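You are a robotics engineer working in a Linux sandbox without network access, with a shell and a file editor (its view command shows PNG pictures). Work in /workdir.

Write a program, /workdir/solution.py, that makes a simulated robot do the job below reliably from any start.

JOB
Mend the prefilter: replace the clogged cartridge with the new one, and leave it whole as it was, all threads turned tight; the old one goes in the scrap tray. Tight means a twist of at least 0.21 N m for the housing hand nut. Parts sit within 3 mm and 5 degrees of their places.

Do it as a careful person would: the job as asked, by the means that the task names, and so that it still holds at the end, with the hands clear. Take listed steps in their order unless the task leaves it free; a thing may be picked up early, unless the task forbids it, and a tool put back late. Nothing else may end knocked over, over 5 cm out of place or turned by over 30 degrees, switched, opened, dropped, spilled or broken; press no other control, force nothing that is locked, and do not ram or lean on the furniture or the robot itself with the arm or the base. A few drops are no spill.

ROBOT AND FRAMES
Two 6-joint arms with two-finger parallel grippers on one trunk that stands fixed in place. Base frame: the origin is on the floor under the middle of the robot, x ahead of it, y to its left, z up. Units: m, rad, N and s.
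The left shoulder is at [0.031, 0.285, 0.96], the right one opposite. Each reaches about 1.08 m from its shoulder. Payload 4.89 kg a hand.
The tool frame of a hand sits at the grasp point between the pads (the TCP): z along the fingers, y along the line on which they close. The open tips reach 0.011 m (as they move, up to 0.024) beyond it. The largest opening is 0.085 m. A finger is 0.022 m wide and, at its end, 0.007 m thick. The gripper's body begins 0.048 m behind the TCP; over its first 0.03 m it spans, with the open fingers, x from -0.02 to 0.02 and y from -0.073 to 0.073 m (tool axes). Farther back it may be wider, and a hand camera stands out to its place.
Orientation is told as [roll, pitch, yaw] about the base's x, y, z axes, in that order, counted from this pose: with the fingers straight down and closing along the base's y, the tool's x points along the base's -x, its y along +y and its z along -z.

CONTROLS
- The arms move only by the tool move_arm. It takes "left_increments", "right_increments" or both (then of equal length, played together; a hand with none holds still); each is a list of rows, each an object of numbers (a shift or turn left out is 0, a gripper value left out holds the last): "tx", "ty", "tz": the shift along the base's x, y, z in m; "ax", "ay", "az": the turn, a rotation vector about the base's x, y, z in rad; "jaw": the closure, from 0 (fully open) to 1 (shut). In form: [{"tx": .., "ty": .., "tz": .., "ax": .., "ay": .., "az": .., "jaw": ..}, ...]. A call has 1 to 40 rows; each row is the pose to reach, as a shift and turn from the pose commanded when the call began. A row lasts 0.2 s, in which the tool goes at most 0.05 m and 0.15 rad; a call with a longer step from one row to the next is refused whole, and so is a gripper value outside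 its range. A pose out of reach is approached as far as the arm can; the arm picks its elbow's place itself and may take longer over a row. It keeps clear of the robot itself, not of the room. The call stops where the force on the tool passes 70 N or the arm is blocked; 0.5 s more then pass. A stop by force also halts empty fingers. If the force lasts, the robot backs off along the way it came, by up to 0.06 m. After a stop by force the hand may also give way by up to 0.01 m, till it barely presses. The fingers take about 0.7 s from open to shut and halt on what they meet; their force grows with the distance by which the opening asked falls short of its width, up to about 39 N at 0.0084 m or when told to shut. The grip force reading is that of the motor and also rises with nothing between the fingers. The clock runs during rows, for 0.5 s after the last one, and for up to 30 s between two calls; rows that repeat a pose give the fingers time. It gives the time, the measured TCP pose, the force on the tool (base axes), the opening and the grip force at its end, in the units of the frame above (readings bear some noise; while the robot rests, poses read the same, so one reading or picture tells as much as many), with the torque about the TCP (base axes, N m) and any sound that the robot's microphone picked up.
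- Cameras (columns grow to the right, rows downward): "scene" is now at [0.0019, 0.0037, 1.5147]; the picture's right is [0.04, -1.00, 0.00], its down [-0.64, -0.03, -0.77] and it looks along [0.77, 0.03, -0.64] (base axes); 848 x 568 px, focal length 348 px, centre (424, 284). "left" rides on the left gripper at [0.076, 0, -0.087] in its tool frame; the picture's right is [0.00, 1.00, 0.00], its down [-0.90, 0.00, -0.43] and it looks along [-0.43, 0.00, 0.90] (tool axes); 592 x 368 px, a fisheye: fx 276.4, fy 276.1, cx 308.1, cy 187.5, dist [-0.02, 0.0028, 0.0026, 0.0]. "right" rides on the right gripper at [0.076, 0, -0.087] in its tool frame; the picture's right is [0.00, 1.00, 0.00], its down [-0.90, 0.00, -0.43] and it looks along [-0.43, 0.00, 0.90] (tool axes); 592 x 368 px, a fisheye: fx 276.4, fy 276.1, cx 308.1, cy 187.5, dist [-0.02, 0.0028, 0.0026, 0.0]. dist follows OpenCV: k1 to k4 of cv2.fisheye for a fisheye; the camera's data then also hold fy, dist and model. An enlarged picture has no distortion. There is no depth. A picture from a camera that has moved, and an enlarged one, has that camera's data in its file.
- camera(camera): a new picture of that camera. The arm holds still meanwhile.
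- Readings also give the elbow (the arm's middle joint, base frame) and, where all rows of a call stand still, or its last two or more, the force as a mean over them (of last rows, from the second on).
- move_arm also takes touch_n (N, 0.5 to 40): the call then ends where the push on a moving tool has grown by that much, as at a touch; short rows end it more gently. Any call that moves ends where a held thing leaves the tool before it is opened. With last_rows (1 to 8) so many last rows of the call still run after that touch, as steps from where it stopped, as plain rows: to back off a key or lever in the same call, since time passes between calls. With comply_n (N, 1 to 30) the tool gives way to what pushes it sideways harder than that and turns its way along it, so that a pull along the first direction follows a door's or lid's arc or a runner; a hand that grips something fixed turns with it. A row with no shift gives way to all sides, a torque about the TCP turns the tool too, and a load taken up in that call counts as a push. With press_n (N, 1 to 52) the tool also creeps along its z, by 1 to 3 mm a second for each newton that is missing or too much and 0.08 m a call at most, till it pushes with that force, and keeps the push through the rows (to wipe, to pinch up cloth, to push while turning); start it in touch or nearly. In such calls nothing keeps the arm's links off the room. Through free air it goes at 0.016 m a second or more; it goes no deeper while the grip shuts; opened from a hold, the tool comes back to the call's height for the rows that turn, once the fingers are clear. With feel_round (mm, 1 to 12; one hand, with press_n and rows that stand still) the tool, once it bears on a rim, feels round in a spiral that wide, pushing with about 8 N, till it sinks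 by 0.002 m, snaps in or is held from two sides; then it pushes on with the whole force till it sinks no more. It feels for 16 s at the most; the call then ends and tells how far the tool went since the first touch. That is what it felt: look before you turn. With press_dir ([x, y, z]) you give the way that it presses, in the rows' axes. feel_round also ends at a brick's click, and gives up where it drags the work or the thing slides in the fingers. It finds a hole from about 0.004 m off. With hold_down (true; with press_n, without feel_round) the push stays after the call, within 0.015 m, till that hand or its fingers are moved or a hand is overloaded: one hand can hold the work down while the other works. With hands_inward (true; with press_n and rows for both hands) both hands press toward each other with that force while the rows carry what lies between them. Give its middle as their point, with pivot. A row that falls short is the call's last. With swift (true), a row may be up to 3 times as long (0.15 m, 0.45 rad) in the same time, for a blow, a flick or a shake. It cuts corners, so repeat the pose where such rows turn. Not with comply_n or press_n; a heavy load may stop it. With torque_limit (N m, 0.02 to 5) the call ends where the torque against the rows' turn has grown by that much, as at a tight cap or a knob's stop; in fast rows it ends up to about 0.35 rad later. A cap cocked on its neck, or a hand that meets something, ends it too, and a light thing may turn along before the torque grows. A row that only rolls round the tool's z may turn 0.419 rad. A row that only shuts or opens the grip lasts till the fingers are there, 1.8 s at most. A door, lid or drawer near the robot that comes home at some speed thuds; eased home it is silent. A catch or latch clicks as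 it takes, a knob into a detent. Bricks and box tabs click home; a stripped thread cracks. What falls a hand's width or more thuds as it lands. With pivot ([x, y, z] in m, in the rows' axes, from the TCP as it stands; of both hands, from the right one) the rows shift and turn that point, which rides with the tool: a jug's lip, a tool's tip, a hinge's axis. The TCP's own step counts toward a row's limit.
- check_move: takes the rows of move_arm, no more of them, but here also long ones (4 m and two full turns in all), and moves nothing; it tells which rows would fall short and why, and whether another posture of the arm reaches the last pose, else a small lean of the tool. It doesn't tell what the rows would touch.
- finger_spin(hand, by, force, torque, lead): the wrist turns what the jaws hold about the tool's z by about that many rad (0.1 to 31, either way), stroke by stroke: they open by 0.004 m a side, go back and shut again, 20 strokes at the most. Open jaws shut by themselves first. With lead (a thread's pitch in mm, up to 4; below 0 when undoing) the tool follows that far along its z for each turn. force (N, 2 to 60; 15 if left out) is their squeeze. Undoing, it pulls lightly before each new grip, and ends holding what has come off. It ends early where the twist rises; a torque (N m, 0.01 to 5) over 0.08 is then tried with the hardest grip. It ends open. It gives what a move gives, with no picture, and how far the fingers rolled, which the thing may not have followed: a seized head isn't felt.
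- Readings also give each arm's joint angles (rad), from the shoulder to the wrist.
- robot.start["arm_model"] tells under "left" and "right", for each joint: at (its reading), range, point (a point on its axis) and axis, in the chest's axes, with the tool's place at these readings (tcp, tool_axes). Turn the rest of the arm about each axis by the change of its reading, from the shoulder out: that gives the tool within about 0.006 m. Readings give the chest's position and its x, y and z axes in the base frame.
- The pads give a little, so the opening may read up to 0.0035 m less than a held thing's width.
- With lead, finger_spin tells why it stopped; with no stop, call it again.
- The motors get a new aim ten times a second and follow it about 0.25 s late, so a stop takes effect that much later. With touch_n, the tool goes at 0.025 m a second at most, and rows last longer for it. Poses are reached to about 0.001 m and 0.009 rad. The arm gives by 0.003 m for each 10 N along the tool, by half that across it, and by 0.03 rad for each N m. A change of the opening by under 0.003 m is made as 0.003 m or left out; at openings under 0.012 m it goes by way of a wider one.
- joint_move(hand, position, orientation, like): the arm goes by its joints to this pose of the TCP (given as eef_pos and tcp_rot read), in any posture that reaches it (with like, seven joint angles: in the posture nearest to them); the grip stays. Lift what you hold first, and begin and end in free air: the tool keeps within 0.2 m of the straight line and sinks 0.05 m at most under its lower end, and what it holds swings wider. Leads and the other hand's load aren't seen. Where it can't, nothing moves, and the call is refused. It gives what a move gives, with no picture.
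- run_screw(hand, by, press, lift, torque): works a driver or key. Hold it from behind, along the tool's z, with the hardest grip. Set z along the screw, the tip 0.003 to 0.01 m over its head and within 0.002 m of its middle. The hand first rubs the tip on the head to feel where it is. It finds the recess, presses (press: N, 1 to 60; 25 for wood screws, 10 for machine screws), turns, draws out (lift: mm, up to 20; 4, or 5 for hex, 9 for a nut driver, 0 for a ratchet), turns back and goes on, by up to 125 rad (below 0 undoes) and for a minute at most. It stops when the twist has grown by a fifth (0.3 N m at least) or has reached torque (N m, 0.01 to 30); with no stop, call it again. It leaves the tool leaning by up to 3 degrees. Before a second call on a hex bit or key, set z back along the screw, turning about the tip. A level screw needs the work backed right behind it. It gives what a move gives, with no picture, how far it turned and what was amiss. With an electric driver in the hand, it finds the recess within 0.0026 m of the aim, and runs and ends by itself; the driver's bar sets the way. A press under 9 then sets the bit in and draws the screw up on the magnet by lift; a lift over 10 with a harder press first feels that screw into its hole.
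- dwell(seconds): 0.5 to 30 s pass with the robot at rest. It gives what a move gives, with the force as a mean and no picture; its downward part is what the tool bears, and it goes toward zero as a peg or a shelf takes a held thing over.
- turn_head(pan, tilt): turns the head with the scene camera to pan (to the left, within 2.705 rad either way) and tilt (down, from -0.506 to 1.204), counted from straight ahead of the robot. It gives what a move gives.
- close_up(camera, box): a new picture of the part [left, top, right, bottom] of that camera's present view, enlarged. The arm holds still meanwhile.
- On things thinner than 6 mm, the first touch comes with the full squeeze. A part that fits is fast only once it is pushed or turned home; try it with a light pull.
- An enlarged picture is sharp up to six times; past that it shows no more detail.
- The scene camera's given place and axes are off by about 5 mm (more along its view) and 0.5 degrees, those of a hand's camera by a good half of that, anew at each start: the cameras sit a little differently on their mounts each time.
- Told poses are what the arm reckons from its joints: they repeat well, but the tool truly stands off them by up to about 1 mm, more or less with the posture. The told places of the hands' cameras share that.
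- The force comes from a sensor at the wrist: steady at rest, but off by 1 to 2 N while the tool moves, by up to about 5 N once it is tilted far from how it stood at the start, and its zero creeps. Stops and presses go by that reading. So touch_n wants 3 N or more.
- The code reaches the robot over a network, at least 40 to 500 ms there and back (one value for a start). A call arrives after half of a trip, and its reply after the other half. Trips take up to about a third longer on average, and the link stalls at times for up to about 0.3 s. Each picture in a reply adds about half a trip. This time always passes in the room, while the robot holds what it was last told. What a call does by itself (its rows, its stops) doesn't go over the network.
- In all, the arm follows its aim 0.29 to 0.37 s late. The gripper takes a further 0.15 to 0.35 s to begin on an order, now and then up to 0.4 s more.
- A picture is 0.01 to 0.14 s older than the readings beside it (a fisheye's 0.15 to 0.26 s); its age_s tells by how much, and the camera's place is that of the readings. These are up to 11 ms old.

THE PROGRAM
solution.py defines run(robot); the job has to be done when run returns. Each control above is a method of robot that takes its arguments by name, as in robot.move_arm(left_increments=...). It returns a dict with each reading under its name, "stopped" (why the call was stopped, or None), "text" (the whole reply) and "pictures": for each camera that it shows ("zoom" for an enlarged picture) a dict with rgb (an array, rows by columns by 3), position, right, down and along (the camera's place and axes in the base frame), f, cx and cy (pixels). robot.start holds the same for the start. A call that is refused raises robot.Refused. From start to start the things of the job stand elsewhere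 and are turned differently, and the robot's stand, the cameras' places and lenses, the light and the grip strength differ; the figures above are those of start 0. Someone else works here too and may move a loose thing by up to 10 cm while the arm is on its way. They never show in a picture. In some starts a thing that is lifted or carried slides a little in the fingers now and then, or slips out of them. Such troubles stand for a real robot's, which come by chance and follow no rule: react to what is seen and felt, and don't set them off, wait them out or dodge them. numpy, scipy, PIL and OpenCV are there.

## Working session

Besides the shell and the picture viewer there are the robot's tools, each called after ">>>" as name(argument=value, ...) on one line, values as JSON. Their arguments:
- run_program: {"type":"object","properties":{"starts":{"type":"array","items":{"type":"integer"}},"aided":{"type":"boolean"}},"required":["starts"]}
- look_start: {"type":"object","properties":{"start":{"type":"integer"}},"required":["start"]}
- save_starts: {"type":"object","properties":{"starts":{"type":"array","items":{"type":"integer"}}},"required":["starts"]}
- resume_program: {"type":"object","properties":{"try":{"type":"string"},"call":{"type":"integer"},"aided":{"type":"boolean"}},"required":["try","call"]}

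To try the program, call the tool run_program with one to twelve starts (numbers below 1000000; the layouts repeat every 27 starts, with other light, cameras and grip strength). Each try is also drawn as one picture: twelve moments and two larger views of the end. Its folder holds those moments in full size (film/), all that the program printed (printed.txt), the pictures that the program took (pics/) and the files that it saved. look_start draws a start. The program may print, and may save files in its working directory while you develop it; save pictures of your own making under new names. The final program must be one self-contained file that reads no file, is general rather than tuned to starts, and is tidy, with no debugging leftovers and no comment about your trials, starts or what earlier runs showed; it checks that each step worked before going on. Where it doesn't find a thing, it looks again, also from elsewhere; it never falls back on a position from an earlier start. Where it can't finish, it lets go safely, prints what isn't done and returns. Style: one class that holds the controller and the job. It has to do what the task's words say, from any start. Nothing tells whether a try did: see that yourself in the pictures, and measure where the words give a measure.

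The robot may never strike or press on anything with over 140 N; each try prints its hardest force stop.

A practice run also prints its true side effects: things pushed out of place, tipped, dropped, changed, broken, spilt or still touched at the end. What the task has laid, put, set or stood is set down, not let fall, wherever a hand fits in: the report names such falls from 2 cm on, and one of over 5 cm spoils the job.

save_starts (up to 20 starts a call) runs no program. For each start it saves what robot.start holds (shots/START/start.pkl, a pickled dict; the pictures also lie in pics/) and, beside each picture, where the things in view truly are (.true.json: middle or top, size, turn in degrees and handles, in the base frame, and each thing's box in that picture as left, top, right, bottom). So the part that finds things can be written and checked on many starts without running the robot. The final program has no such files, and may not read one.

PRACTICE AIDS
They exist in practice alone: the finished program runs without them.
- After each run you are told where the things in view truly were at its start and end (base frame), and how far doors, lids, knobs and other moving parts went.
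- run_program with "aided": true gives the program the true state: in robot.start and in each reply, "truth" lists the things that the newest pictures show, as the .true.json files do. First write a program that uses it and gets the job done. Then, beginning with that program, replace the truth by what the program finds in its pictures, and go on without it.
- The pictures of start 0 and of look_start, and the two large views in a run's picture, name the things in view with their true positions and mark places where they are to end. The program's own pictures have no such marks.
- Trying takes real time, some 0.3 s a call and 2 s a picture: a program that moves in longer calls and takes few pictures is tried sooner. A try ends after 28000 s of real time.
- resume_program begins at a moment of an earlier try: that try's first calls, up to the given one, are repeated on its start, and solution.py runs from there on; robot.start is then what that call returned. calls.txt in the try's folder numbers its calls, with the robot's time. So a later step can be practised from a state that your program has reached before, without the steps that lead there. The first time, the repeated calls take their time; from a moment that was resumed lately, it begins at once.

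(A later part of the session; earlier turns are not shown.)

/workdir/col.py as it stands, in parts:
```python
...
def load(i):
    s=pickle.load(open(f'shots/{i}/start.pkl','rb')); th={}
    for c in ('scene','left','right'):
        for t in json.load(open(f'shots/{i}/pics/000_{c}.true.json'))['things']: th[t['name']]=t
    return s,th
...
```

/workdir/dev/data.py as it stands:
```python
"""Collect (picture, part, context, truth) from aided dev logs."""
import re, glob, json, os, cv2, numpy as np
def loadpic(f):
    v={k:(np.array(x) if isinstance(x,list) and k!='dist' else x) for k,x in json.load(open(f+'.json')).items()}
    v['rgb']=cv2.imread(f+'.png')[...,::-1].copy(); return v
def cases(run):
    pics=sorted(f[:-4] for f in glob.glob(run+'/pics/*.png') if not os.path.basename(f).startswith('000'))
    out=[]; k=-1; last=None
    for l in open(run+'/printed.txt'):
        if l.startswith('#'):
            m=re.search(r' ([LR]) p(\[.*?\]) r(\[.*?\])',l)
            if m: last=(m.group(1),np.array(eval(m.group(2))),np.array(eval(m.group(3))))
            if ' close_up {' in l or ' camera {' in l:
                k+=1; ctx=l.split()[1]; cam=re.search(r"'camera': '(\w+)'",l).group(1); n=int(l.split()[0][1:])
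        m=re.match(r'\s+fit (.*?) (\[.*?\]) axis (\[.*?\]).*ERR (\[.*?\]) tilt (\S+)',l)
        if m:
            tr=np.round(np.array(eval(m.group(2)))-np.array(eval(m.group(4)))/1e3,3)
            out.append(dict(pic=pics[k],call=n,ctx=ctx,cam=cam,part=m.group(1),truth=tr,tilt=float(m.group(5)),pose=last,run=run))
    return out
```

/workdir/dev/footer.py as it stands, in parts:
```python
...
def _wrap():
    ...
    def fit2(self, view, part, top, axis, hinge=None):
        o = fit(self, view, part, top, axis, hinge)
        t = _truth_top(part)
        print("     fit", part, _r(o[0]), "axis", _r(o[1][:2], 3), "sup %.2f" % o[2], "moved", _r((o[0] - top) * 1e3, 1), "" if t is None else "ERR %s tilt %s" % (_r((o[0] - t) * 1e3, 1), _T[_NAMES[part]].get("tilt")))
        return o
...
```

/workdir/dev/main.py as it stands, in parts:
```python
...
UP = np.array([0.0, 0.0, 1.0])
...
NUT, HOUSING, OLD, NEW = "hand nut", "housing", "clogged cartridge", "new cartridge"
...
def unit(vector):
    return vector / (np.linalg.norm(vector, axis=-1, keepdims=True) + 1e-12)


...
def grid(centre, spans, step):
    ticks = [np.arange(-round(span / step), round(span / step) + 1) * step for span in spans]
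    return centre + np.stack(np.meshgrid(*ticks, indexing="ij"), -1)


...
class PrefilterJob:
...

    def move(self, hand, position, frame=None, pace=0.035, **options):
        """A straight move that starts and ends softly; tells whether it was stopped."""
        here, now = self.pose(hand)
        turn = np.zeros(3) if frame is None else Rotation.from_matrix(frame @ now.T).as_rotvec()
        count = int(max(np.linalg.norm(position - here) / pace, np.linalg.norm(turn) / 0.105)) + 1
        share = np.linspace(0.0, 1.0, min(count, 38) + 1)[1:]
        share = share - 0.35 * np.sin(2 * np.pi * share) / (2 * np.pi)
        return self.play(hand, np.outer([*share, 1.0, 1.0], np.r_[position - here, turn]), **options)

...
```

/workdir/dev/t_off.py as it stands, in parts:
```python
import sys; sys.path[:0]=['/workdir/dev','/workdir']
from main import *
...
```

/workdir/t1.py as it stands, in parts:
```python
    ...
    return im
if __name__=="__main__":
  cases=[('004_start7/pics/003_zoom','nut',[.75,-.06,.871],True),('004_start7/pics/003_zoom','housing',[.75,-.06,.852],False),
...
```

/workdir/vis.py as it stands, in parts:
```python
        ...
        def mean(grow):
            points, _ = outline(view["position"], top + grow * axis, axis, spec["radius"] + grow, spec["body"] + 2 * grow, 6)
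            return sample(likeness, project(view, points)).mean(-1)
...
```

View /workdir/v/s1.png

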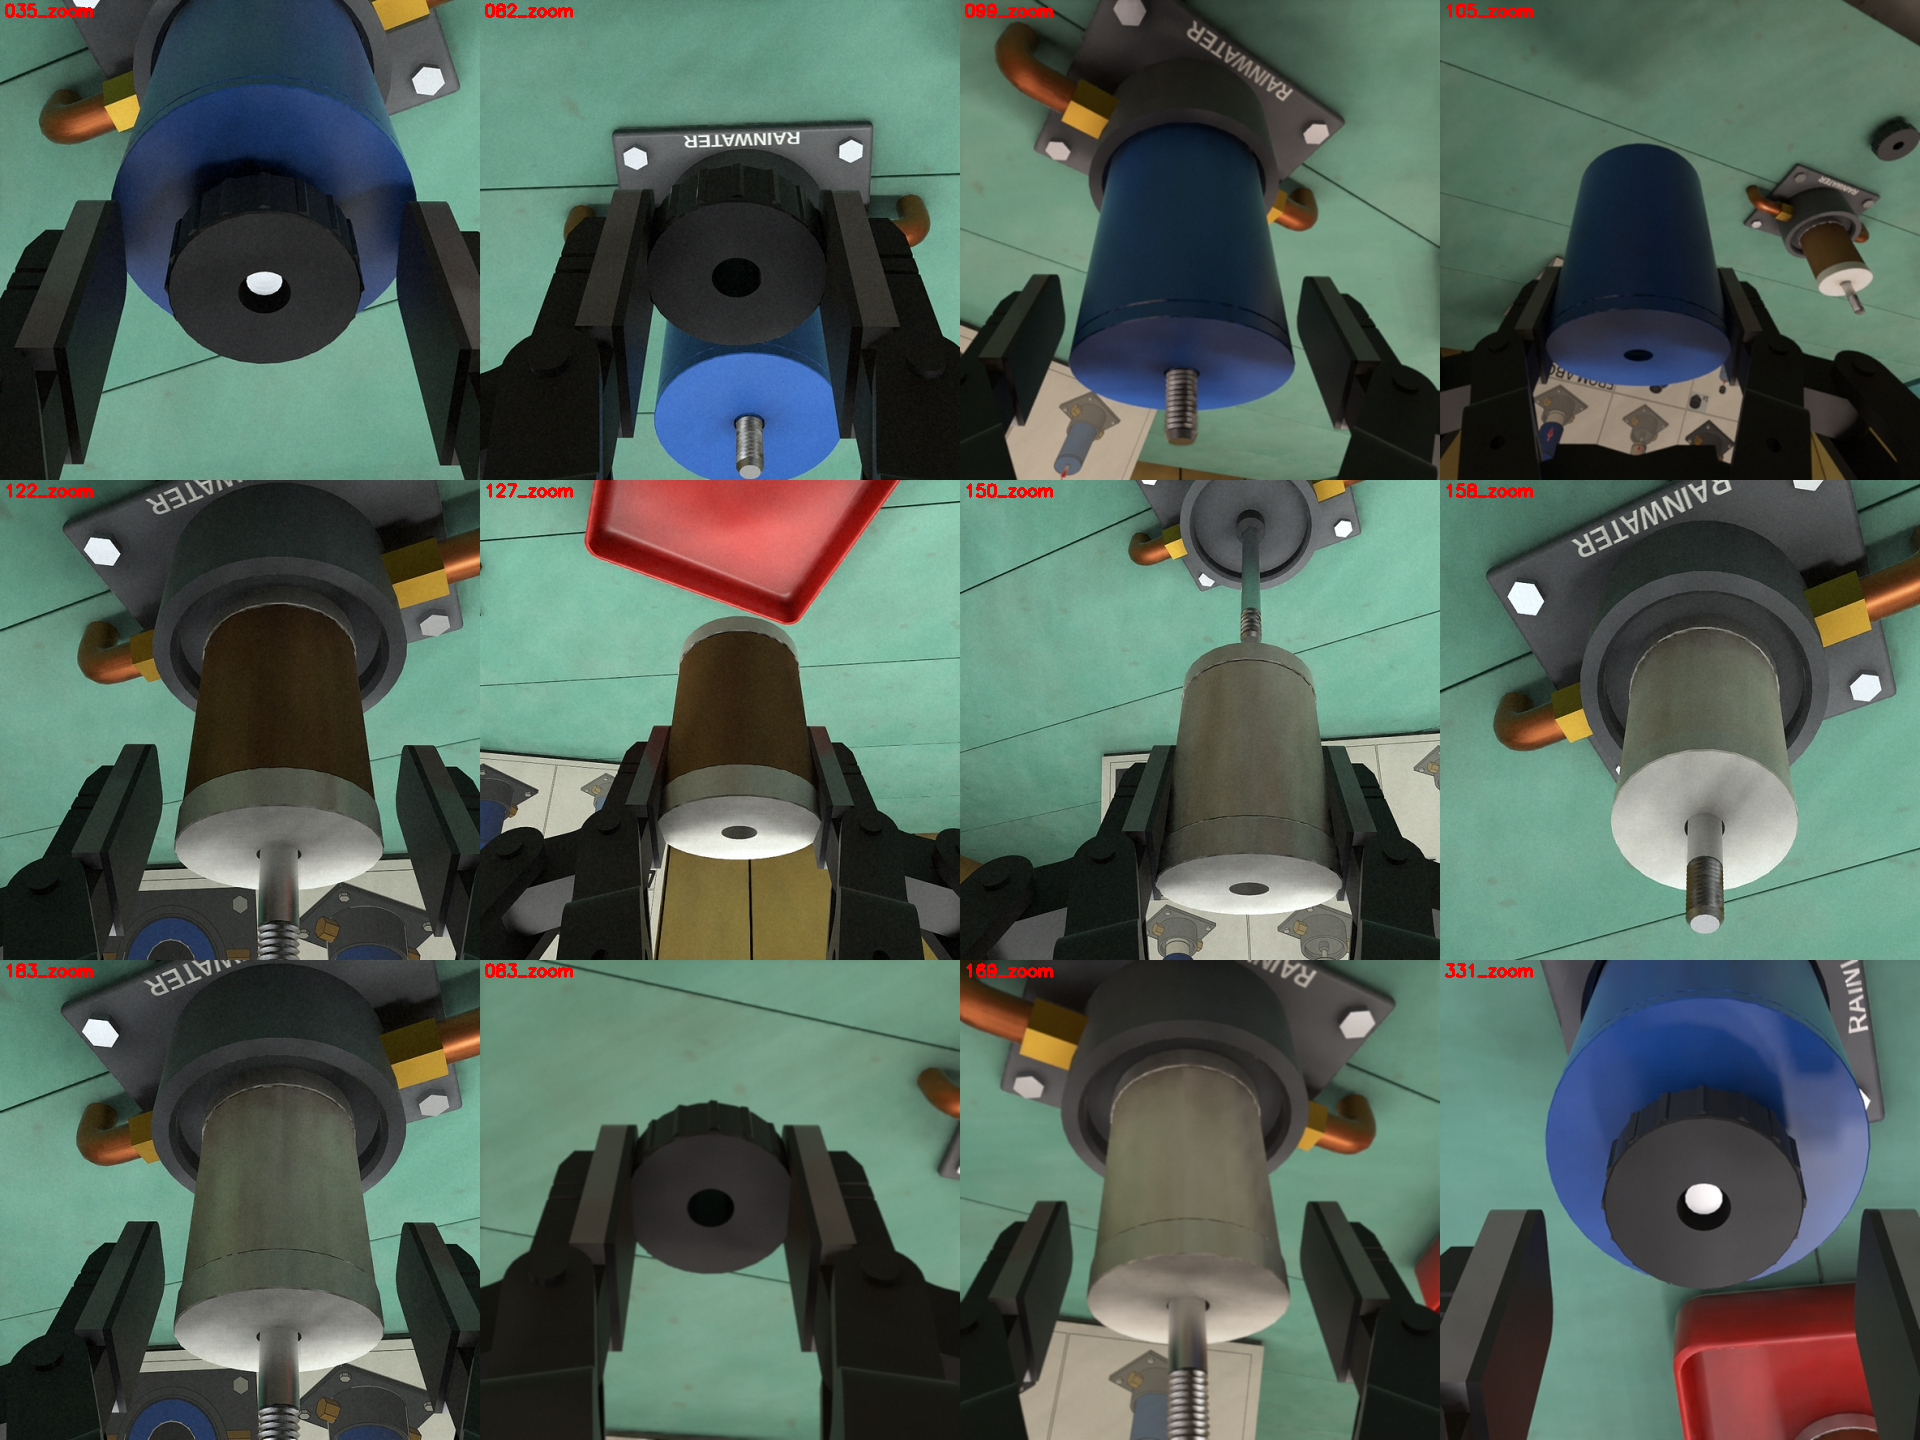

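```bash
cd /workdir && cat > dev/ef.py <<'E'
import sys; sys.path[:0]=['/workdir/dev']
from main import *
from data import *
P=PrefilterJob
project,sample=P.project,P.sample
def shapes(c=(.0217,.0207,.0217,.006,.006,.0045), h=(.0287,.0045,.006), n=(.016,.0163,.011,.0043)):
    rc,rb,rf,tc,tf,rh=c
    cart=dict(height=.064,rings=[(rc,0),(rc,tc),(rf,.064-tf),(rf,.064)],holes=[(rh,0)],walls=[(rc,0,tc),(rb,tc,.064-tf)])
    return {NUT:dict(height=.019,rings=[(n[0],0),(n[1],n[2])],holes=[(n[3],0)],walls=[(n[1],0,n[2])]),
      HOUSING:dict(height=.078,rings=[(h[0],0),(h[0],h[2]),(h[0],.078)],holes=[(h[1],0)],walls=[(h[0],0,.071)]),OLD:cart,NEW:cart}
SH=shapes()
def features(eye,spec,tops,axes):
    rise=np.sum((eye-tops)*axes,-1,keepdims=True)
    level=eye-tops-rise*axes
    dist=np.linalg.norm(level,axis=-1,keepdims=True)+1e-9
    rows=[]
    for radius,depth in spec['rings']+spec['holes']:
        count=int(12+1200*radius) if 0 else (36 if radius>.01 else 16)
        angle=(np.arange(count)+.5)*2*np.pi/count-np.pi+0*rise
        face=((depth==0)&(rise>0.01))|((depth==spec['height'])&(rise<-depth-.01))
        seen=face|((np.cos(angle)>radius/dist)&((radius,depth) in spec['rings']))
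        rows.append((angle,radius+0*angle,depth+0*angle,0*angle,seen))
    for radius,a,b in spec['walls']:
        count=int((b-a)/.004)+1
        depth=np.tile(a+(np.arange(count)+.5)/count*(b-a),2)+0*rise
        angle=np.arccos(np.minimum(radius/dist,1))*np.repeat([-1,1],count)
        rows.append((angle,radius+0*angle,depth,1+0*angle,(dist>radius)&(angle==angle)))
    angle,radius,depth,wall,seen=(np.concatenate(c,-1)[...,None] for c in zip(*rows))
    e1=unit(level)[:,None]; ax=axes[:,None]; e2=np.cross(ax,e1)
    points=tops[:,None]+radius*(np.cos(angle)*e1+np.sin(angle)*e2)-depth*ax
    tangent=np.where(wall>0,ax,np.cos(angle)*e2-np.sin(angle)*e1)
    return points,tangent,seen[...,0]
def edge_map(rgb,sigma):
    im=np.log(cv2.GaussianBlur(rgb.astype(np.float32),(0,0),sigma)+20)
    gy,gx=np.gradient(im,axis=(0,1))
    return np.stack([(gx*gx).sum(-1),2*(gx*gy).sum(-1),(gy*gy).sum(-1)],-1)
def normals(view,points,tangent):
    pixel=project(view,points)
    return pixel,unit(project(view,points+1e-4*tangent)-pixel)[...,::-1]*[1,-1]
def strength(T,pixel,n):
    t=sample(T,pixel)
    return t[...,0]*n[...,0]**2+t[...,1]*n[...,0]*n[...,1]+t[...,2]*n[...,1]**2
def coarse(view,spec,tops,axes,sigma=2.0,eps=.012):
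    T=edge_map(view['rgb'],sigma)
    T=T/(T[...,:1]+T[...,2:]+eps**2)
    T=T-.5*(T[...,:1]+T[...,2:])*np.array([1,0,1],np.float32)*1.0
    out=[]
    for i in range(0,len(tops),2000):
        p,t,seen=features(view['position'],spec,tops[i:i+2000],axes[i:i+2000])
        out.append(2*(strength(T,*normals(view,p,t))*seen).sum(-1)/seen.sum(-1))
    return np.concatenate(out)
def snap(view,T,spec,top,axis,reach):
    p,t,seen=(a[0] for a in features(view['position'],spec,top[None],axis[None]))
    pixel,n=normals(view,p,t)
    steps=np.arange(-reach,reach+.1,.5)
    line=pixel[:,None]+steps[:,None]*n[:,None]
    al=n[:,None,::-1]*[1,-1]
    s=np.sqrt(np.maximum(np.mean([strength(T,line+k*al,n[:,None])-strength(T,line+k*al,al) for k in (-2,0,2)],0),0))
    peak=(s>=np.roll(s,1,1))&(s>np.roll(s,-1,1))&(s>.008)&(np.abs(steps)<reach)
    merit=peak*np.sqrt(s)*np.exp(-.5*(steps/reach*1.3)**2)
    best=np.clip(merit.argmax(1),1,len(steps)-2)
    a,b,c=(s[np.arange(len(best)),best+k] for k in(-1,0,1))
    found=pixel+(steps[best]+.25*(a-c)/np.minimum(a-2*b+c,-1e-9))[:,None]*n
    good=seen&(merit.max(1)>0)
    return p,found,n,good,seen
def refine(view,T,spec,top,axis,freedom,reaches=(5,3,2.5),dbg=None):
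    q=np.zeros(len(freedom))
    def pose(q):
        s=q@freedom; return top+s[:3],Rotation.from_rotvec(s[3:])
    for reach in reaches:
        now,turn=pose(q)
        p,found,n,good,seen=snap(view,T,spec,now,turn.apply(axis),reach)
        if good.sum()<10: return top,axis,0
        local=turn.inv().apply(p[good]-now)
        def misses(q):
            now,turn=pose(q); return np.sum((project(view,now+turn.apply(local))-found[good])*n[good],-1)
        q=least_squares(lambda q:np.r_[misses(q),.5*q],q,loss='cauchy',f_scale=.7).x
    if dbg is not None: dbg.update(pixel=project(view,p[seen]),found=found[good],miss=misses(q))
    now,turn=pose(q)
    return now,turn.apply(axis),np.sum(np.exp(-.5*misses(q)**2))/seen.sum()
def fit(view,spec,tops,axes,freedom,K=5,dbg=None):
    tops=tops.reshape(-1,3); axes=np.broadcast_to(axes,tops.shape)
    sc=coarse(view,spec,tops,axes); T=edge_map(view['rgb'],1.0); res=[]
    for k in range(K):
        b=np.argmax(sc); d={}
        res.append(refine(view,T,spec,tops[b],axes[b],freedom,dbg=d)+(d,sc[b]))
        sc=np.where(np.linalg.norm(tops-tops[b],axis=1)+.03*np.linalg.norm(axes-axes[b],axis=1)<.003,-9,sc)
    r=max(res,key=lambda r:r[2])
    if dbg is not None: dbg.update(r[3],coarse=r[4],all=[round(x[2],2) for x in res])
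    return r[:3]
def draw(v,dbg):
    im=np.ascontiguousarray(v['rgb'][...,::-1])
    if 'pixel' in dbg:
        for p in dbg['pixel']: cv2.circle(im,(int(p[0]*16),int(p[1]*16)),16,(0,255,255),-1,cv2.LINE_AA,4)
        for p,m in zip(dbg['found'],dbg['miss']): cv2.circle(im,(int(p[0]*16),int(p[1]*16)),24,(0,255,0) if abs(m)<1 else (0,0,255),-1,cv2.LINE_AA,4)
    return im
FREE=np.eye(6)[:3]*.01
def ray_grid(v,top,lat,dep,step=.001):
    r=unit(top-v['position']); a=unit(np.cross(r,v['down'])); b=np.cross(r,a)
    return top+grid(np.zeros(3),(lat,lat,dep/2.5),step).reshape(-1,3)@np.array([a,b,2.5*r])
if __name__=='__main__':
    import time,pickle
    res=[]
    for run in sys.argv[1:]:
        for c in cases(run):
            if c['cam']=='scene': continue
            v=loadpic(c['pic']); t=time.time(); d={}
            top,ax,s=fit(v,SH[c['part']],ray_grid(v,c['truth']+.0004,.009,.012),UP,FREE,dbg=d)
            A=np.array([v[k] for k in('right','down','along')])
            print(run[-3:],c['call'],c['cam'][0],c['part'][:7],c['ctx'][:18],'tilt',c['tilt'],'camerr',np.round(A@(top-c['truth'])*1e3,1),'sup %.2f'%s,'coarse %.2f'%d['coarse'],d['all'],'%.1fs'%(time.time()-t))
            cv2.imwrite('v/e_%s_%03d.png'%(run.split('start')[1],c['call']),draw(v,d))
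            res.append(dict(c,top=top,sup=s))
    pickle.dump(res,open('dev/res.pkl','wb'))
E
python3 dev/ef.py runs/012_start0 runs/012_start5 runs/012_start3
```

```text
rt0 9 r hand nu find_filter>inspec tilt 0.0 camerr [-0.5 -3.1  1. ] sup 0.76 coarse 0.78 [np.float64(0.76), np.float64(0.76), np.float64(0.76), np.float64(0.74), np.float64(0.76)] 0.3s
rt0 12 r hand nu find_filter>inspec tilt 0.0 camerr [-0.4 -2.4  0.2] sup 0.73 coarse 0.85 [np.float64(0.73), np.float64(0.71), np.float64(0.73), np.float64(0.47), np.float64(0.29)] 0.2s
rt0 15 r hand nu find_filter>inspec tilt 0.0 camerr [ 0.1 -3.   0.2] sup 0.76 coarse 0.78 [np.float64(0.76), np.float64(0.76), np.float64(0.76), np.float64(0.4), np.float64(0.34)] 0.3s
rt0 25 r hand nu approach>inspect>l tilt 0.0 camerr [-0.4 -3.1 -0.2] sup 0.78 coarse 0.87 [np.float64(0.78), np.float64(0.78), np.float64(0.78), np.float64(0.38), np.float64(0.78)] 0.3s
rt0 28 r hand nu approach>inspect>l tilt 0.0 camerr [-0.4 -2.6  0.1] sup 0.70 coarse 0.83 [np.float64(0.7), np.float64(0.68), np.float64(0.28), np.float64(0.38), np.float64(0.28)] 0.3s
rt0 61 r hand nu carry>inspect_hold tilt 1.0 camerr [-0.3 -2.5  0.3] sup 0.80 coarse 0.72 [np.float64(0.8), np.float64(0.8), np.float64(0.32), np.float64(0.31), np.float64(0.33)] 0.3s
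rt0 72 r housing approach>inspect>l tilt 0.0 camerr [-0.4 -3.3 -2.9] sup 0.68 coarse 0.81 [np.float64(0.68), np.float64(0.68), np.float64(0.62), np.float64(0.67), np.float64(0.45)] 0.3s
rt0 75 r housing approach>inspect>l tilt 0.0 camerr [-0.3 -3.6 -3. ] sup 0.61 coarse 0.63 [np.float64(0.61), np.float64(0.46), np.float64(0.5), np.float64(0.52), np.float64(0.56)] 0.3s
rt0 80 r housing carry>inspect_hold tilt 0.0 camerr [-0.4 -2.7 -2.3] sup 0.63 coarse 0.81 [np.float64(0.63), np.float64(0.38), np.float64(0.34), np.float64(0.39), np.float64(0.42)] 0.3s
rt0 91 r clogged approach>inspect>l tilt 0.0 camerr [-0.6 -3.3 -3.4] sup 0.56 coarse 0.78 [np.float64(0.56), np.float64(0.56), np.float64(0.48), np.float64(0.46), np.float64(0.34)] 0.3s
rt0 94 r clogged approach>inspect>l tilt 0.0 camerr [-0.2 -3.6 -3.6] sup 0.46 coarse 0.58 [np.float64(0.46), np.float64(0.35), np.float64(0.31), np.float64(0.42), np.float64(0.31)] 0.4s
rt0 99 r clogged carry>inspect_hold tilt 1.0 camerr [-0.8 -3.4 -1.9] sup 0.49 coarse 0.74 [np.float64(0.49), np.float64(0.46), np.float64(0.3), np.float64(0.44), np.float64(0.4)] 0.3s
rt0 110 r new car approach>inspect>l tilt 0.0 camerr [-0.1 -3.2 -2.7] sup 0.59 coarse 0.63 [np.float64(0.55), np.float64(0.44), np.float64(0.59), np.float64(0.39), np.float64(0.33)] 0.3s
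rt0 113 r new car approach>inspect>l tilt 0.0 camerr [-0.2 -2.8 -2.3] sup 0.56 coarse 0.66 [np.float64(0.56), np.float64(0.42), np.float64(0.38), np.float64(0.3), np.float64(0.39)] 0.4s
rt0 118 r new car carry>inspect_hold tilt 0.0 camerr [-0.4 -3.3 -1.4] sup 0.57 coarse 0.63 [np.float64(0.57), np.float64(0.45), np.float64(0.46), np.float64(0.39), np.float64(0.36)] 0.3s
rt0 126 r new car put_on>inspect>loo tilt 0.0 camerr [-0.6 -3.3 -3.1] sup 0.52 coarse 0.55 [np.float64(0.51), np.float64(0.39), np.float64(0.52), np.float64(0.32), np.float64(0.36)] 0.4s
rt0 133 r housing approach>inspect>l tilt 0.0 camerr [-0.3 -3.  -2.6] sup 0.85 coarse 0.66 [np.float64(0.85), np.float64(0.85), np.float64(0.85), np.float64(0.85), np.float64(0.85)] 0.3s
rt0 136 r housing approach>inspect>l tilt 0.0 camerr [-0.1 -2.8 -2.2] sup 0.75 coarse 0.84 [np.float64(0.75), np.float64(0.43), np.float64(0.35), np.float64(0.48), np.float64(0.42)] 0.3s
rt0 143 r housing carry>inspect_hold tilt 0.0 camerr [-0.  -3.8 -2.5] sup 0.68 coarse 0.87 [np.float64(0.68), np.float64(0.41), np.float64(0.41), np.float64(0.68), np.float64(0.36)] 0.3s
rt0 154 r housing put_on>inspect>loo tilt 0.0 camerr [-0.4 -3.3 -3.2] sup 0.61 coarse 0.76 [np.float64(0.61), np.float64(0.5), np.float64(0.46), np.float64(0.48), np.float64(0.54)] 0.3s
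rt0 161 r hand nu approach>inspect>l tilt 0.0 camerr [-0.2 -2.7  0.3] sup 0.79 coarse 0.87 [np.float64(0.79), np.float64(0.77), np.float64(0.75), np.float64(0.79), np.float64(0.39)] 0.2s
rt0 164 r hand nu approach>inspect>l tilt 0.0 camerr [-0.2 -2.4 -0.1] sup 0.77 coarse 0.57 [np.float64(0.77), np.float64(0.66), np.float64(0.77), np.float64(0.34), np.float64(0.28)] 0.2s
rt0 169 r hand nu carry>inspect_hold tilt 0.0 camerr [-0.6 -2.7  0.2] sup 0.79 coarse 0.69 [np.float64(0.79), np.float64(0.79), np.float64(0.79), np.float64(0.24), np.float64(0.4)] 0.3s
rt0 203 r hand nu put_on>inspect>loo tilt 0.0 camerr [-0.2 -2.9 -0.1] sup 0.74 coarse 0.70 [np.float64(0.74), np.float64(0.74), np.float64(0.63), np.float64(0.28), np.float64(0.3)] 0.2s
rt0 210 r hand nu approach>inspect>l tilt 0.0 camerr [-0.5 -3.  -0.3] sup 0.76 coarse 0.82 [np.float64(0.76), np.float64(0.76), np.float64(0.76), np.float64(0.76), np.float64(0.67)] 0.2s
rt0 213 r hand nu approach>inspect>l tilt 0.0 camerr [-0.5 -2.7 -0.1] sup 0.73 coarse 0.85 [np.float64(0.73), np.float64(0.73), np.float64(0.55), np.float64(0.32), np.float64(0.36)] 0.2s
rt0 223 r hand nu put_on>inspect>loo tilt 0.0 camerr [-0.  -3.1  0. ] sup 0.74 coarse 0.62 [np.float64(0.73), np.float64(0.49), np.float64(0.74), np.float64(0.33), np.float64(0.26)] 0.2s
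rt0 230 r hand nu approach>inspect>l tilt 0.0 camerr [-0.6 -3.1 -0.4] sup 0.75 coarse 0.86 [np.float64(0.75), np.float64(0.75), np.float64(0.74), np.float64(0.42), np.float64(0.69)] 0.2s
rt0 233 r hand nu approach>inspect>l tilt 0.0 camerr [-0.2 -2.5  0. ] sup 0.75 coarse 0.83 [np.float64(0.75), np.float64(0.6), np.float64(0.42), np.float64(0.33), np.float64(0.29)] 0.2s
rt0 243 r hand nu put_on>inspect>loo tilt 0.0 camerr [-0.2 -2.8  0.1] sup 0.73 coarse 0.71 [np.float64(0.73), np.float64(0.73), np.float64(0.64), np.float64(0.73), np.float64(0.33)] 0.2s
rt0 250 r hand nu approach>inspect>l tilt 0.0 camerr [-0.5 -3.2 -0.1] sup 0.79 coarse 0.75 [np.float64(0.76), np.float64(0.74), np.float64(0.79), np.float64(0.43), np.float64(0.7)] 0.2s
rt0 253 r hand nu approach>inspect>l tilt 0.0 camerr [-0.4 -2.4  0.1] sup 0.76 coarse 0.56 [np.float64(0.76), np.float64(0.69), np.float64(0.76), np.float64(0.3), np.float64(0.29)] 0.2s
rt0 262 r hand nu put_on>inspect>loo tilt 0.0 camerr [-0.3 -3.   0.3] sup 0.73 coarse 0.85 [np.float64(0.73), np.float64(0.73), np.float64(0.73), np.float64(0.72), np.float64(0.3)] 0.2s
rt0 269 r hand nu approach>inspect>l tilt 0.0 camerr [-0.3 -3.   0.3] sup 0.74 coarse 0.57 [np.float64(0.73), np.float64(0.73), np.float64(0.73), np.float64(0.35), np.float64(0.74)] 0.3s
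rt0 272 r hand nu approach>inspect>l tilt 0.0 camerr [-0.4 -2.8  0.1] sup 0.71 coarse 0.77 [np.float64(0.71), np.float64(0.65), np.float64(0.42), np.float64(0.39), np.float64(0.34)] 0.2s
rt0 283 r hand nu put_on>inspect>loo tilt 0.0 camerr [-0.1 -3.3  0.3] sup 0.73 coarse 0.61 [np.float64(0.73), np.float64(0.64), np.float64(0.73), np.float64(0.39), np.float64(0.36)] 0.2s
rt5 9 l hand nu find_filter>inspec tilt 0.0 camerr [0.9 3.5 1.7] sup 0.81 coarse 0.79 [np.float64(0.81), np.float64(0.81), np.float64(0.81), np.float64(0.64), np.float64(0.5)] 0.2s
rt5 12 l hand nu find_filter>inspec tilt 0.0 camerr [1.  2.6 0.5] sup 0.71 coarse 0.75 [np.float64(0.67), np.float64(0.71), np.float64(0.59), np.float64(0.48), np.float64(0.49)] 0.3s
rt5 15 l hand nu find_filter>inspec tilt 0.0 camerr [ 0.2  3.5 -0. ] sup 0.76 coarse 0.67 [np.float64(0.76), np.float64(0.76), np.float64(0.75), np.float64(0.5), np.float64(0.41)] 0.2s
rt5 25 l hand nu approach>inspect>l tilt 0.0 camerr [1.  3.5 0.1] sup 0.81 coarse 0.76 [np.float64(0.81), np.float64(0.81), np.float64(0.81), np.float64(0.44), np.float64(0.48)] 0.2s
rt5 28 l hand nu approach>inspect>l tilt 0.0 camerr [ 0.9  3.2 -1.5] sup 0.71 coarse 0.82 [np.float64(0.71), np.float64(0.7), np.float64(0.48), np.float64(0.49), np.float64(0.49)] 0.2s
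rt5 61 l hand nu carry>inspect_hold tilt 0.0 camerr [ 1.2  3.7 -0. ] sup 0.80 coarse 0.75 [np.float64(0.8), np.float64(0.8), np.float64(0.54), np.float64(0.47), np.float64(0.52)] 0.2s
rt5 72 r housing approach>inspect>l tilt 0.0 camerr [ 1.1 -0.1  0.1] sup 0.71 coarse 0.79 [np.float64(0.71), np.float64(0.71), np.float64(0.71), np.float64(0.39), np.float64(0.48)] 0.3s
rt5 75 r housing approach>inspect>l tilt 0.0 camerr [ 0.3 -0.6 -0.3] sup 0.61 coarse 0.71 [np.float64(0.61), np.float64(0.48), np.float64(0.48), np.float64(0.44), np.float64(0.44)] 0.4s
rt5 80 r housing carry>inspect_hold tilt 0.0 camerr [0.7 0.  0.7] sup 0.54 coarse 0.87 [np.float64(0.54), np.float64(0.45), np.float64(0.46), np.float64(0.4), np.float64(0.4)] 0.3s
rt5 91 l clogged approach>inspect>l tilt 0.0 camerr [ 1.1  3.3 -3.8] sup 0.59 coarse 0.72 [np.float64(0.59), np.float64(0.58), np.float64(0.51), np.float64(0.4), np.float64(0.36)] 0.4s
rt5 94 l clogged approach>inspect>l tilt 0.0 camerr [ 0.4  1.7 -1.4] sup 0.51 coarse 0.43 [np.float64(0.48), np.float64(0.44), np.float64(0.4), np.float64(0.51), np.float64(0.45)] 0.4s
rt5 99 l clogged carry>inspect_hold tilt 0.0 camerr [ 1.2  3.6 -1. ] sup 0.57 coarse 0.74 [np.float64(0.57), np.float64(0.48), np.float64(0.4), np.float64(0.44), np.float64(0.43)] 0.3s
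rt5 110 l new car approach>inspect>l tilt 0.0 camerr [ 1.1  3.7 -1.4] sup 0.63 coarse 0.77 [np.float64(0.63), np.float64(0.53), np.float64(0.61), np.float64(0.45), np.float64(0.41)] 0.4s
rt5 113 l new car approach>inspect>l tilt 0.0 camerr [ 1.3  3.8 -1.3] sup 0.60 coarse 0.63 [np.float64(0.6), np.float64(0.58), np.float64(0.44), np.float64(0.46), np.float64(0.42)] 0.3s
rt5 119 l new car carry>inspect_hold tilt 0.0 camerr [ 0.8  3.5 -1.2] sup 0.66 coarse 0.65 [np.float64(0.66), np.float64(0.5), np.float64(0.46), np.float64(0.52), np.float64(0.48)] 0.4s
rt5 126 l new car put_on>inspect>loo tilt 0.0 camerr [ 1.1  3.5 -2.1] sup 0.54 coarse 0.60 [np.float64(0.54), np.float64(0.53), np.float64(0.53), np.float64(0.46), np.float64(0.42)] 0.3s
rt5 133 l new car approach>inspect>l tilt 0.0 camerr [ 1.   3.5 -3. ] sup 0.56 coarse 0.64 [np.float64(0.56), np.float64(0.56), np.float64(0.42), np.float64(0.43), np.float64(0.43)] 0.3s
rt5 136 l new car approach>inspect>l tilt 0.0 camerr [ 0.5  3.4 -2.5] sup 0.55 coarse 0.47 [np.float64(0.55), np.float64(0.48), np.float64(0.48), np.float64(0.5), np.float64(0.43)] 0.3s
rt5 146 l new car approach>inspect>l tilt 0.0 camerr [ 1.   3.1 -2. ] sup 0.59 coarse 0.49 [np.float64(0.58), np.float64(0.49), np.float64(0.59), np.float64(0.44), np.float64(0.49)] 0.3s
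rt5 149 l new car approach>inspect>l tilt 0.0 camerr [ 1.   1.6 -5.9] sup 0.48 coarse 0.43 [np.float64(0.45), np.float64(0.48), np.float64(0.45), np.float64(0.39), np.float64(0.44)] 0.4s
rt5 156 l new car carry>inspect_hold tilt 0.0 camerr [ 1.6  3.6 -1.6] sup 0.63 coarse 0.66 [np.float64(0.63), np.float64(0.57), np.float64(0.45), np.float64(0.47), np.float64(0.42)] 0.4s
rt5 163 l new car put_on>inspect>loo tilt 0.0 camerr [ 0.8  3.  -3.2] sup 0.52 coarse 0.58 [np.float64(0.52), np.float64(0.48), np.float64(0.41), np.float64(0.38), np.float64(0.4)] 0.4s
rt5 170 l new car approach>inspect>l tilt 0.0 camerr [ 0.7  2.7 -2.8] sup 0.57 coarse 0.52 [np.float64(0.55), np.float64(0.57), np.float64(0.49), np.float64(0.46), np.float64(0.44)] 0.4s
rt5 173 l new car approach>inspect>l tilt 0.0 camerr [ 0.4  2.5 -3.4] sup 0.54 coarse 0.53 [np.float64(0.54), np.float64(0.48), np.float64(0.46), np.float64(0.49), np.float64(0.47)] 0.3s
rt5 180 l new car carry>inspect_hold tilt 0.0 camerr [ 0.4  3.1 -1.2] sup 0.60 coarse 0.67 [np.float64(0.6), np.float64(0.42), np.float64(0.47), np.float64(0.47), np.float64(0.54)] 0.3s
rt5 188 l new car put_on>inspect>loo tilt 0.0 camerr [ 1.3  3.  -3.7] sup 0.56 coarse 0.66 [np.float64(0.56), np.float64(0.48), np.float64(0.49), np.float64(0.4), np.float64(0.43)] 0.3s
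rt5 195 l new car approach>inspect>l tilt 0.0 camerr [ 1.1  2.8 -3.3] sup 0.55 coarse 0.67 [np.float64(0.55), np.float64(0.55), np.float64(0.52), np.float64(0.43), np.float64(0.46)] 0.4s
rt5 198 l new car approach>inspect>l tilt 0.0 camerr [3.7 3.4 9.9] sup 0.53 coarse 0.38 [np.float64(0.52), np.float64(0.44), np.float64(0.53), np.float64(0.46), np.float64(0.46)] 0.3s
rt5 203 l new car carry>inspect_hold tilt 0.0 camerr [ 1.2  3.2 -1.3] sup 0.59 coarse 0.66 [np.float64(0.59), np.float64(0.38), np.float64(0.49), np.float64(0.42), np.float64(0.54)] 0.3s
rt5 210 l new car put_on>inspect>loo tilt 0.0 camerr [ 1.   3.4 -1.6] sup 0.49 coarse 0.57 [np.float64(0.49), np.float64(0.46), np.float64(0.41), np.float64(0.4), np.float64(0.45)] 0.3s
rt3 9 r hand nu find_filter>inspec tilt 0.0 camerr [ 3.8 -1.   4.3] sup 0.79 coarse 0.85 [np.float64(0.79), np.float64(0.79), np.float64(0.79), np.float64(0.79), np.float64(0.33)] 0.2s
rt3 12 r hand nu find_filter>inspec tilt 0.0 camerr [ 3.1 -1.7  3.4] sup 0.71 coarse 0.71 [np.float64(0.7), np.float64(0.7), np.float64(0.71), np.float64(0.71), np.float64(0.32)] 0.2s
rt3 15 r hand nu find_filter>inspec tilt 0.0 camerr [ 3.2 -1.2  3.3] sup 0.70 coarse 0.80 [np.float64(0.7), np.float64(0.7), np.float64(0.7), np.float64(0.41), np.float64(0.31)] 0.2s
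rt3 25 r hand nu approach>inspect>l tilt 0.0 camerr [ 3.6 -1.4  3. ] sup 0.73 coarse 0.86 [np.float64(0.73), np.float64(0.73), np.float64(0.73), np.float64(0.73), np.float64(0.33)] 0.3s
rt3 28 r hand nu approach>inspect>l tilt 0.0 camerr [ 3.2 -1.1  3.2] sup 0.75 coarse 0.82 [np.float64(0.75), np.float64(0.74), np.float64(0.3), np.float64(0.32), np.float64(0.29)] 0.3s
rt3 62 r hand nu carry>inspect_hold tilt 0.0 camerr [ 3.8 -1.1  4.2] sup 0.75 coarse 0.75 [np.float64(0.74), np.float64(0.75), np.float64(0.3), np.float64(0.38), np.float64(0.29)] 0.3s
rt3 73 r housing approach>inspect>l tilt 0.0 camerr [ 3.5 -1.6  0.8] sup 0.70 coarse 0.75 [np.float64(0.69), np.float64(0.7), np.float64(0.39), np.float64(0.59), np.float64(0.58)] 0.4s
rt3 76 r housing approach>inspect>l tilt 0.0 camerr [ 3.5 -1.7  0.9] sup 0.65 coarse 0.53 [np.float64(0.49), np.float64(0.44), np.float64(0.65), np.float64(0.45), np.float64(0.45)] 0.4s
rt3 81 r housing carry>inspect_hold tilt 0.0 camerr [ 3.6 -1.1  1.5] sup 0.67 coarse 0.83 [np.float64(0.67), np.float64(0.66), np.float64(0.42), np.float64(0.49), np.float64(0.49)] 0.2s
rt3 92 l clogged approach>inspect>l tilt 0.0 camerr [1.9 1.3 0.1] sup 0.62 coarse 0.78 [np.float64(0.62), np.float64(0.62), np.float64(0.55), np.float64(0.58), np.float64(0.4)] 0.3s
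rt3 95 l clogged approach>inspect>l tilt 0.0 camerr [ 1.9  0.6 -0.4] sup 0.52 coarse 0.65 [np.float64(0.52), np.float64(0.45), np.float64(0.42), np.float64(0.42), np.float64(0.47)] 0.3s
rt3 100 l clogged carry>inspect_hold tilt 0.0 camerr [2.2 1.7 2.1] sup 0.57 coarse 0.71 [np.float64(0.57), np.float64(0.47), np.float64(0.44), np.float64(0.43), np.float64(0.42)] 0.3s
rt3 111 r new car approach>inspect>l tilt 0.0 camerr [ 3.6 -1.1 -1.4] sup 0.56 coarse 0.82 [np.float64(0.56), np.float64(0.53), np.float64(0.45), np.float64(0.38), np.float64(0.4)] 0.3s
rt3 114 r new car approach>inspect>l tilt 0.0 camerr [ 3.1 -1.5  0.4] sup 0.51 coarse 0.73 [np.float64(0.44), np.float64(0.51), np.float64(0.38), np.float64(0.33), np.float64(0.41)] 0.3s
rt3 119 r new car carry>inspect_hold tilt 0.0 camerr [ 3.  -1.1  2.1] sup 0.52 coarse 0.66 [np.float64(0.52), np.float64(0.44), np.float64(0.42), np.float64(0.35), np.float64(0.35)] 0.3s
rt3 126 r new car put_on>inspect>loo tilt 0.0 camerr [ 3.5 -1.4 -1.5] sup 0.44 coarse 0.62 [np.float64(0.44), np.float64(0.44), np.float64(0.38), np.float64(0.38), np.float64(0.3)] 0.3s
rt3 133 r new car approach>inspect>l tilt 0.0 camerr [ 3.7 -1.7 -1.4] sup 0.50 coarse 0.66 [np.float64(0.5), np.float64(0.5), np.float64(0.46), np.float64(0.37), np.float64(0.43)] 0.3s
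rt3 136 r new car approach>inspect>l tilt 0.0 camerr [ 3.8 -1.4  1.5] sup 0.47 coarse 0.50 [np.float64(0.44), np.float64(0.47), np.float64(0.37), np.float64(0.36), np.float64(0.33)] 0.4s
rt3 142 r new car carry>inspect_hold tilt 3.0 camerr [ 3.3  0.6 -3.8] sup 0.43 coarse 0.50 [np.float64(0.4), np.float64(0.43), np.float64(0.41), np.float64(0.37), np.float64(0.27)] 0.4s
rt3 148 r new car put_on>inspect>loo tilt 0.0 camerr [ 3.6 -1.6 -0.5] sup 0.46 coarse 0.66 [np.float64(0.46), np.float64(0.42), np.float64(0.4), np.float64(0.35), np.float64(0.35)] 0.4s
rt3 155 r new car approach>inspect>l tilt 0.0 camerr [ 3.9 -1.4 -1.2] sup 0.50 coarse 0.70 [np.float64(0.5), np.float64(0.5), np.float64(0.44), np.float64(0.37), np.float64(0.44)] 0.4s
rt3 158 r new car approach>inspect>l tilt 0.0 camerr [ 3.8 -1.3  1.4] sup 0.49 coarse 0.55 [np.float64(0.49), np.float64(0.35), np.float64(0.39), np.float64(0.32), np.float64(0.32)] 0.3s
rt3 163 r new car carry>inspect_hold tilt 1.0 camerr [ 3.4 -2.1  2.4] sup 0.51 coarse 0.57 [np.float64(0.51), np.float64(0.41), np.float64(0.48), np.float64(0.33), np.float64(0.31)] 0.3s
rt3 172 r new car put_on>inspect>loo tilt 0.0 camerr [ 2.9 -1.5 -0.7] sup 0.46 coarse 0.66 [np.float64(0.46), np.float64(0.43), np.float64(0.4), np.float64(0.39), np.float64(0.28)] 0.4s
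rt3 179 r new car approach>inspect>l tilt 0.0 camerr [ 3.1 -1.6 -1.2] sup 0.48 coarse 0.70 [np.float64(0.48), np.float64(0.47), np.float64(0.45), np.float64(0.39), np.float64(0.45)] 0.4s
rt3 182 r new car approach>inspect>l tilt 0.0 camerr [ 2.9 -1.5  1.3] sup 0.52 coarse 0.55 [np.float64(0.52), np.float64(0.41), np.float64(0.3), np.float64(0.37), np.float64(0.37)] 0.5s
rt3 188 r new car carry>inspect_hold tilt 0.0 camerr [ 3.4 -1.2  2.2] sup 0.54 coarse 0.60 [np.float64(0.54), np.float64(0.49), np.float64(0.44), np.float64(0.37), np.float64(0.4)] 0.3s
rt3 195 r new car put_on>inspect>loo tilt 0.0 camerr [ 3.2 -1.6 -0.8] sup 0.48 coarse 0.69 [np.float64(0.48), np.float64(0.38), np.float64(0.34), np.float64(0.39), np.float64(0.33)] 0.4s
rt3 202 r new car approach>inspect>l tilt 0.0 camerr [ 3.3 -1.6 -1. ] sup 0.49 coarse 0.72 [np.float64(0.49), np.float64(0.48), np.float64(0.44), np.float64(0.39), np.float64(0.37)] 0.3s
rt3 205 r new car approach>inspect>l tilt 0.0 camerr [ 3.1 -1.3  1.6] sup 0.50 coarse 0.58 [np.float64(0.5), np.float64(0.37), np.float64(0.38), np.float64(0.39), np.float64(0.33)] 0.3s
rt3 210 r new car carry>inspect_hold tilt 0.0 camerr [ 3.8 -0.7  1.7] sup 0.53 coarse 0.66 [np.float64(0.53), np.float64(0.49), np.float64(0.42), np.float64(0.26), np.float64(0.29)] 0.4s
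rt3 219 r new car put_on>inspect>loo tilt 0.0 camerr [ 3.7 -1.3 -0.3] sup 0.47 coarse 0.65 [np.float64(0.47), np.float64(0.41), np.float64(0.37), np.float64(0.36), np.float64(0.38)] 0.4s
```

```bash
cd /workdir && cat > dev/shape.py <<'E'
from ef import *
import pickle
res=pickle.load(open('dev/res.pkl','rb'))
def mk(part,x):
    if part=='c': return dict(height=.064,rings=[(x[0],0),(x[0],x[3]),(x[2],.064-x[4]),(x[2],.064)],holes=[(x[5],0)],walls=[(x[0],0,.0069),(x[1],.008,.058)])
    if part=='h': return dict(height=.078,rings=[(x[0],0),(x[0],x[2]),(x[3],.078)],holes=[(x[1],0)],walls=[(x[3],0.008,.071)])
    return dict(height=.019,rings=[(.016,0),(x[0],x[1])],holes=[(x[2],0)],walls=[(x[0],0,.011)])
for part,x,sel in (('c',[.0217,.0207,.0217,.008,.005,.0045],(OLD,NEW)),('h',[.0287,.0045,.006,.0287],(HOUSING,)),('n',[.0163,.011,.0043],(NUT,))):
    x=np.array(x)
    cs=[dict(c) for c in res if c['part'] in sel and c['tilt']==0 and (part!='c' or c['sup']>.54)][:30]
    for c in cs: c['v']=loadpic(c['pic']); c['T']=edge_map(c['v']['rgb'],1.0)
    for reach in (7,5,4,3,3):
        for c in cs:
            c['s']=snap(c['v'],c['T'],mk(part,x),c['top'],UP,reach)
        def r1(c,x,top):
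            p=features(c['v']['position'],mk(part,x),top[None],UP[None])[0][0]
            _,f,n,g,_=c['s']; return np.sum((project(c['v'],p)-f)*n,-1)[g]
        def R(q): return np.concatenate([r1(c,x+q[:len(x)]*1e-3,c['top']+1e-3*q[len(x)+3*i:len(x)+3*i+3]) for i,c in enumerate(cs)])
        from scipy.sparse import lil_matrix
        ns=[c['s'][3].sum() for c in cs]; S=lil_matrix((sum(ns),len(x)+3*len(cs))); S[:,:len(x)]=1; o=0
        for i,k in enumerate(ns): S[o:o+k,len(x)+3*i:len(x)+3*i+3]=1; o+=k
        q=least_squares(R,np.zeros(S.shape[1]),jac_sparsity=S,loss='cauchy',f_scale=reach/4,max_nfev=40).x
        sup=np.exp(-.5*R(q)**2).sum()/sum(c['s'][4].sum() for c in cs)
        for i,c in enumerate(cs): c['top']=c['top']+1e-3*q[len(x)+3*i:len(x)+3*i+3]
        x=x+q[:len(x)]*1e-3
        print(part,reach,np.round(x*1e3,2),round(sup,3))
    g={}
    for c in cs: g.setdefault((c['run'][-1],c['cam']),[]).append(np.array([c['v'][k] for k in('right','down','along')])@(c['top']-c['truth'])*1e3)
    for k,e in g.items(): print('   ',k,len(e),np.round(np.mean(e,0),1),np.round(np.std(e,0),1))
E
cd dev && sed -i "s#'dev/res.pkl'#'/workdir/dev/res.pkl'#" shape.py && cd .. && python3 dev/shape.py
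```

```text
c 7 [21.75 21.45 21.64  7.93  7.06  4.62] 0.707
c 5 [21.77 21.49 21.68  7.92  7.52  4.61] 0.753
c 4 [21.78 21.5  21.68  7.88  7.58  4.61] 0.767
c 3 [21.78 21.51 21.69  7.87  7.62  4.62] 0.775
c 3 [21.78 21.51 21.7   7.86  7.63  4.62] 0.777
    ('0', 'right') 4 [-0.4 -3.2 -2.5] [0.2 0.2 0.4]
    ('5', 'left') 15 [ 1.1  3.3 -2.1] [0.3 0.3 0.7]
    ('3', 'left') 2 [1.9 1.4 1.3] [0.1 0.2 0.8]
    ('3', 'right') 2 [ 3.5 -1.2  0.9] [0.2 0.1 1. ]
h 7 [28.8   4.38  4.81 28.85] 0.674
h 5 [28.81  4.44  4.61 28.88] 0.698
h 4 [28.83  4.48  4.6  28.91] 0.716
h 3 [28.83  4.52  4.63 28.93] 0.734
h 3 [28.84  4.53  4.64 28.94] 0.736
    ('0', 'right') 7 [-0.3 -3.1 -2. ] [0.2 0.4 0.2]
    ('5', 'right') 3 [ 0.7 -0.2  0.5] [0.3 0.1 0.2]
    ('3', 'right') 3 [ 3.5 -1.4  1.6] [0.  0.3 0.2]
n 7 [16.55 10.59  4.34] 0.707
n 5 [16.6  10.44  4.34] 0.733
n 4 [16.61 10.4   4.35] 0.744
n 3 [16.63 10.36  4.35] 0.759
n 3 [16.63 10.38  4.35] 0.761
    ('0', 'right') 21 [-0.3 -2.9  0.1] [0.2 0.3 0.3]
    ('5', 'left') 6 [0.9 3.4 0.4] [0.3 0.3 0.7]
    ('3', 'right') 3 [ 3.3 -1.3  3.7] [0.4 0.3 0.4]
```

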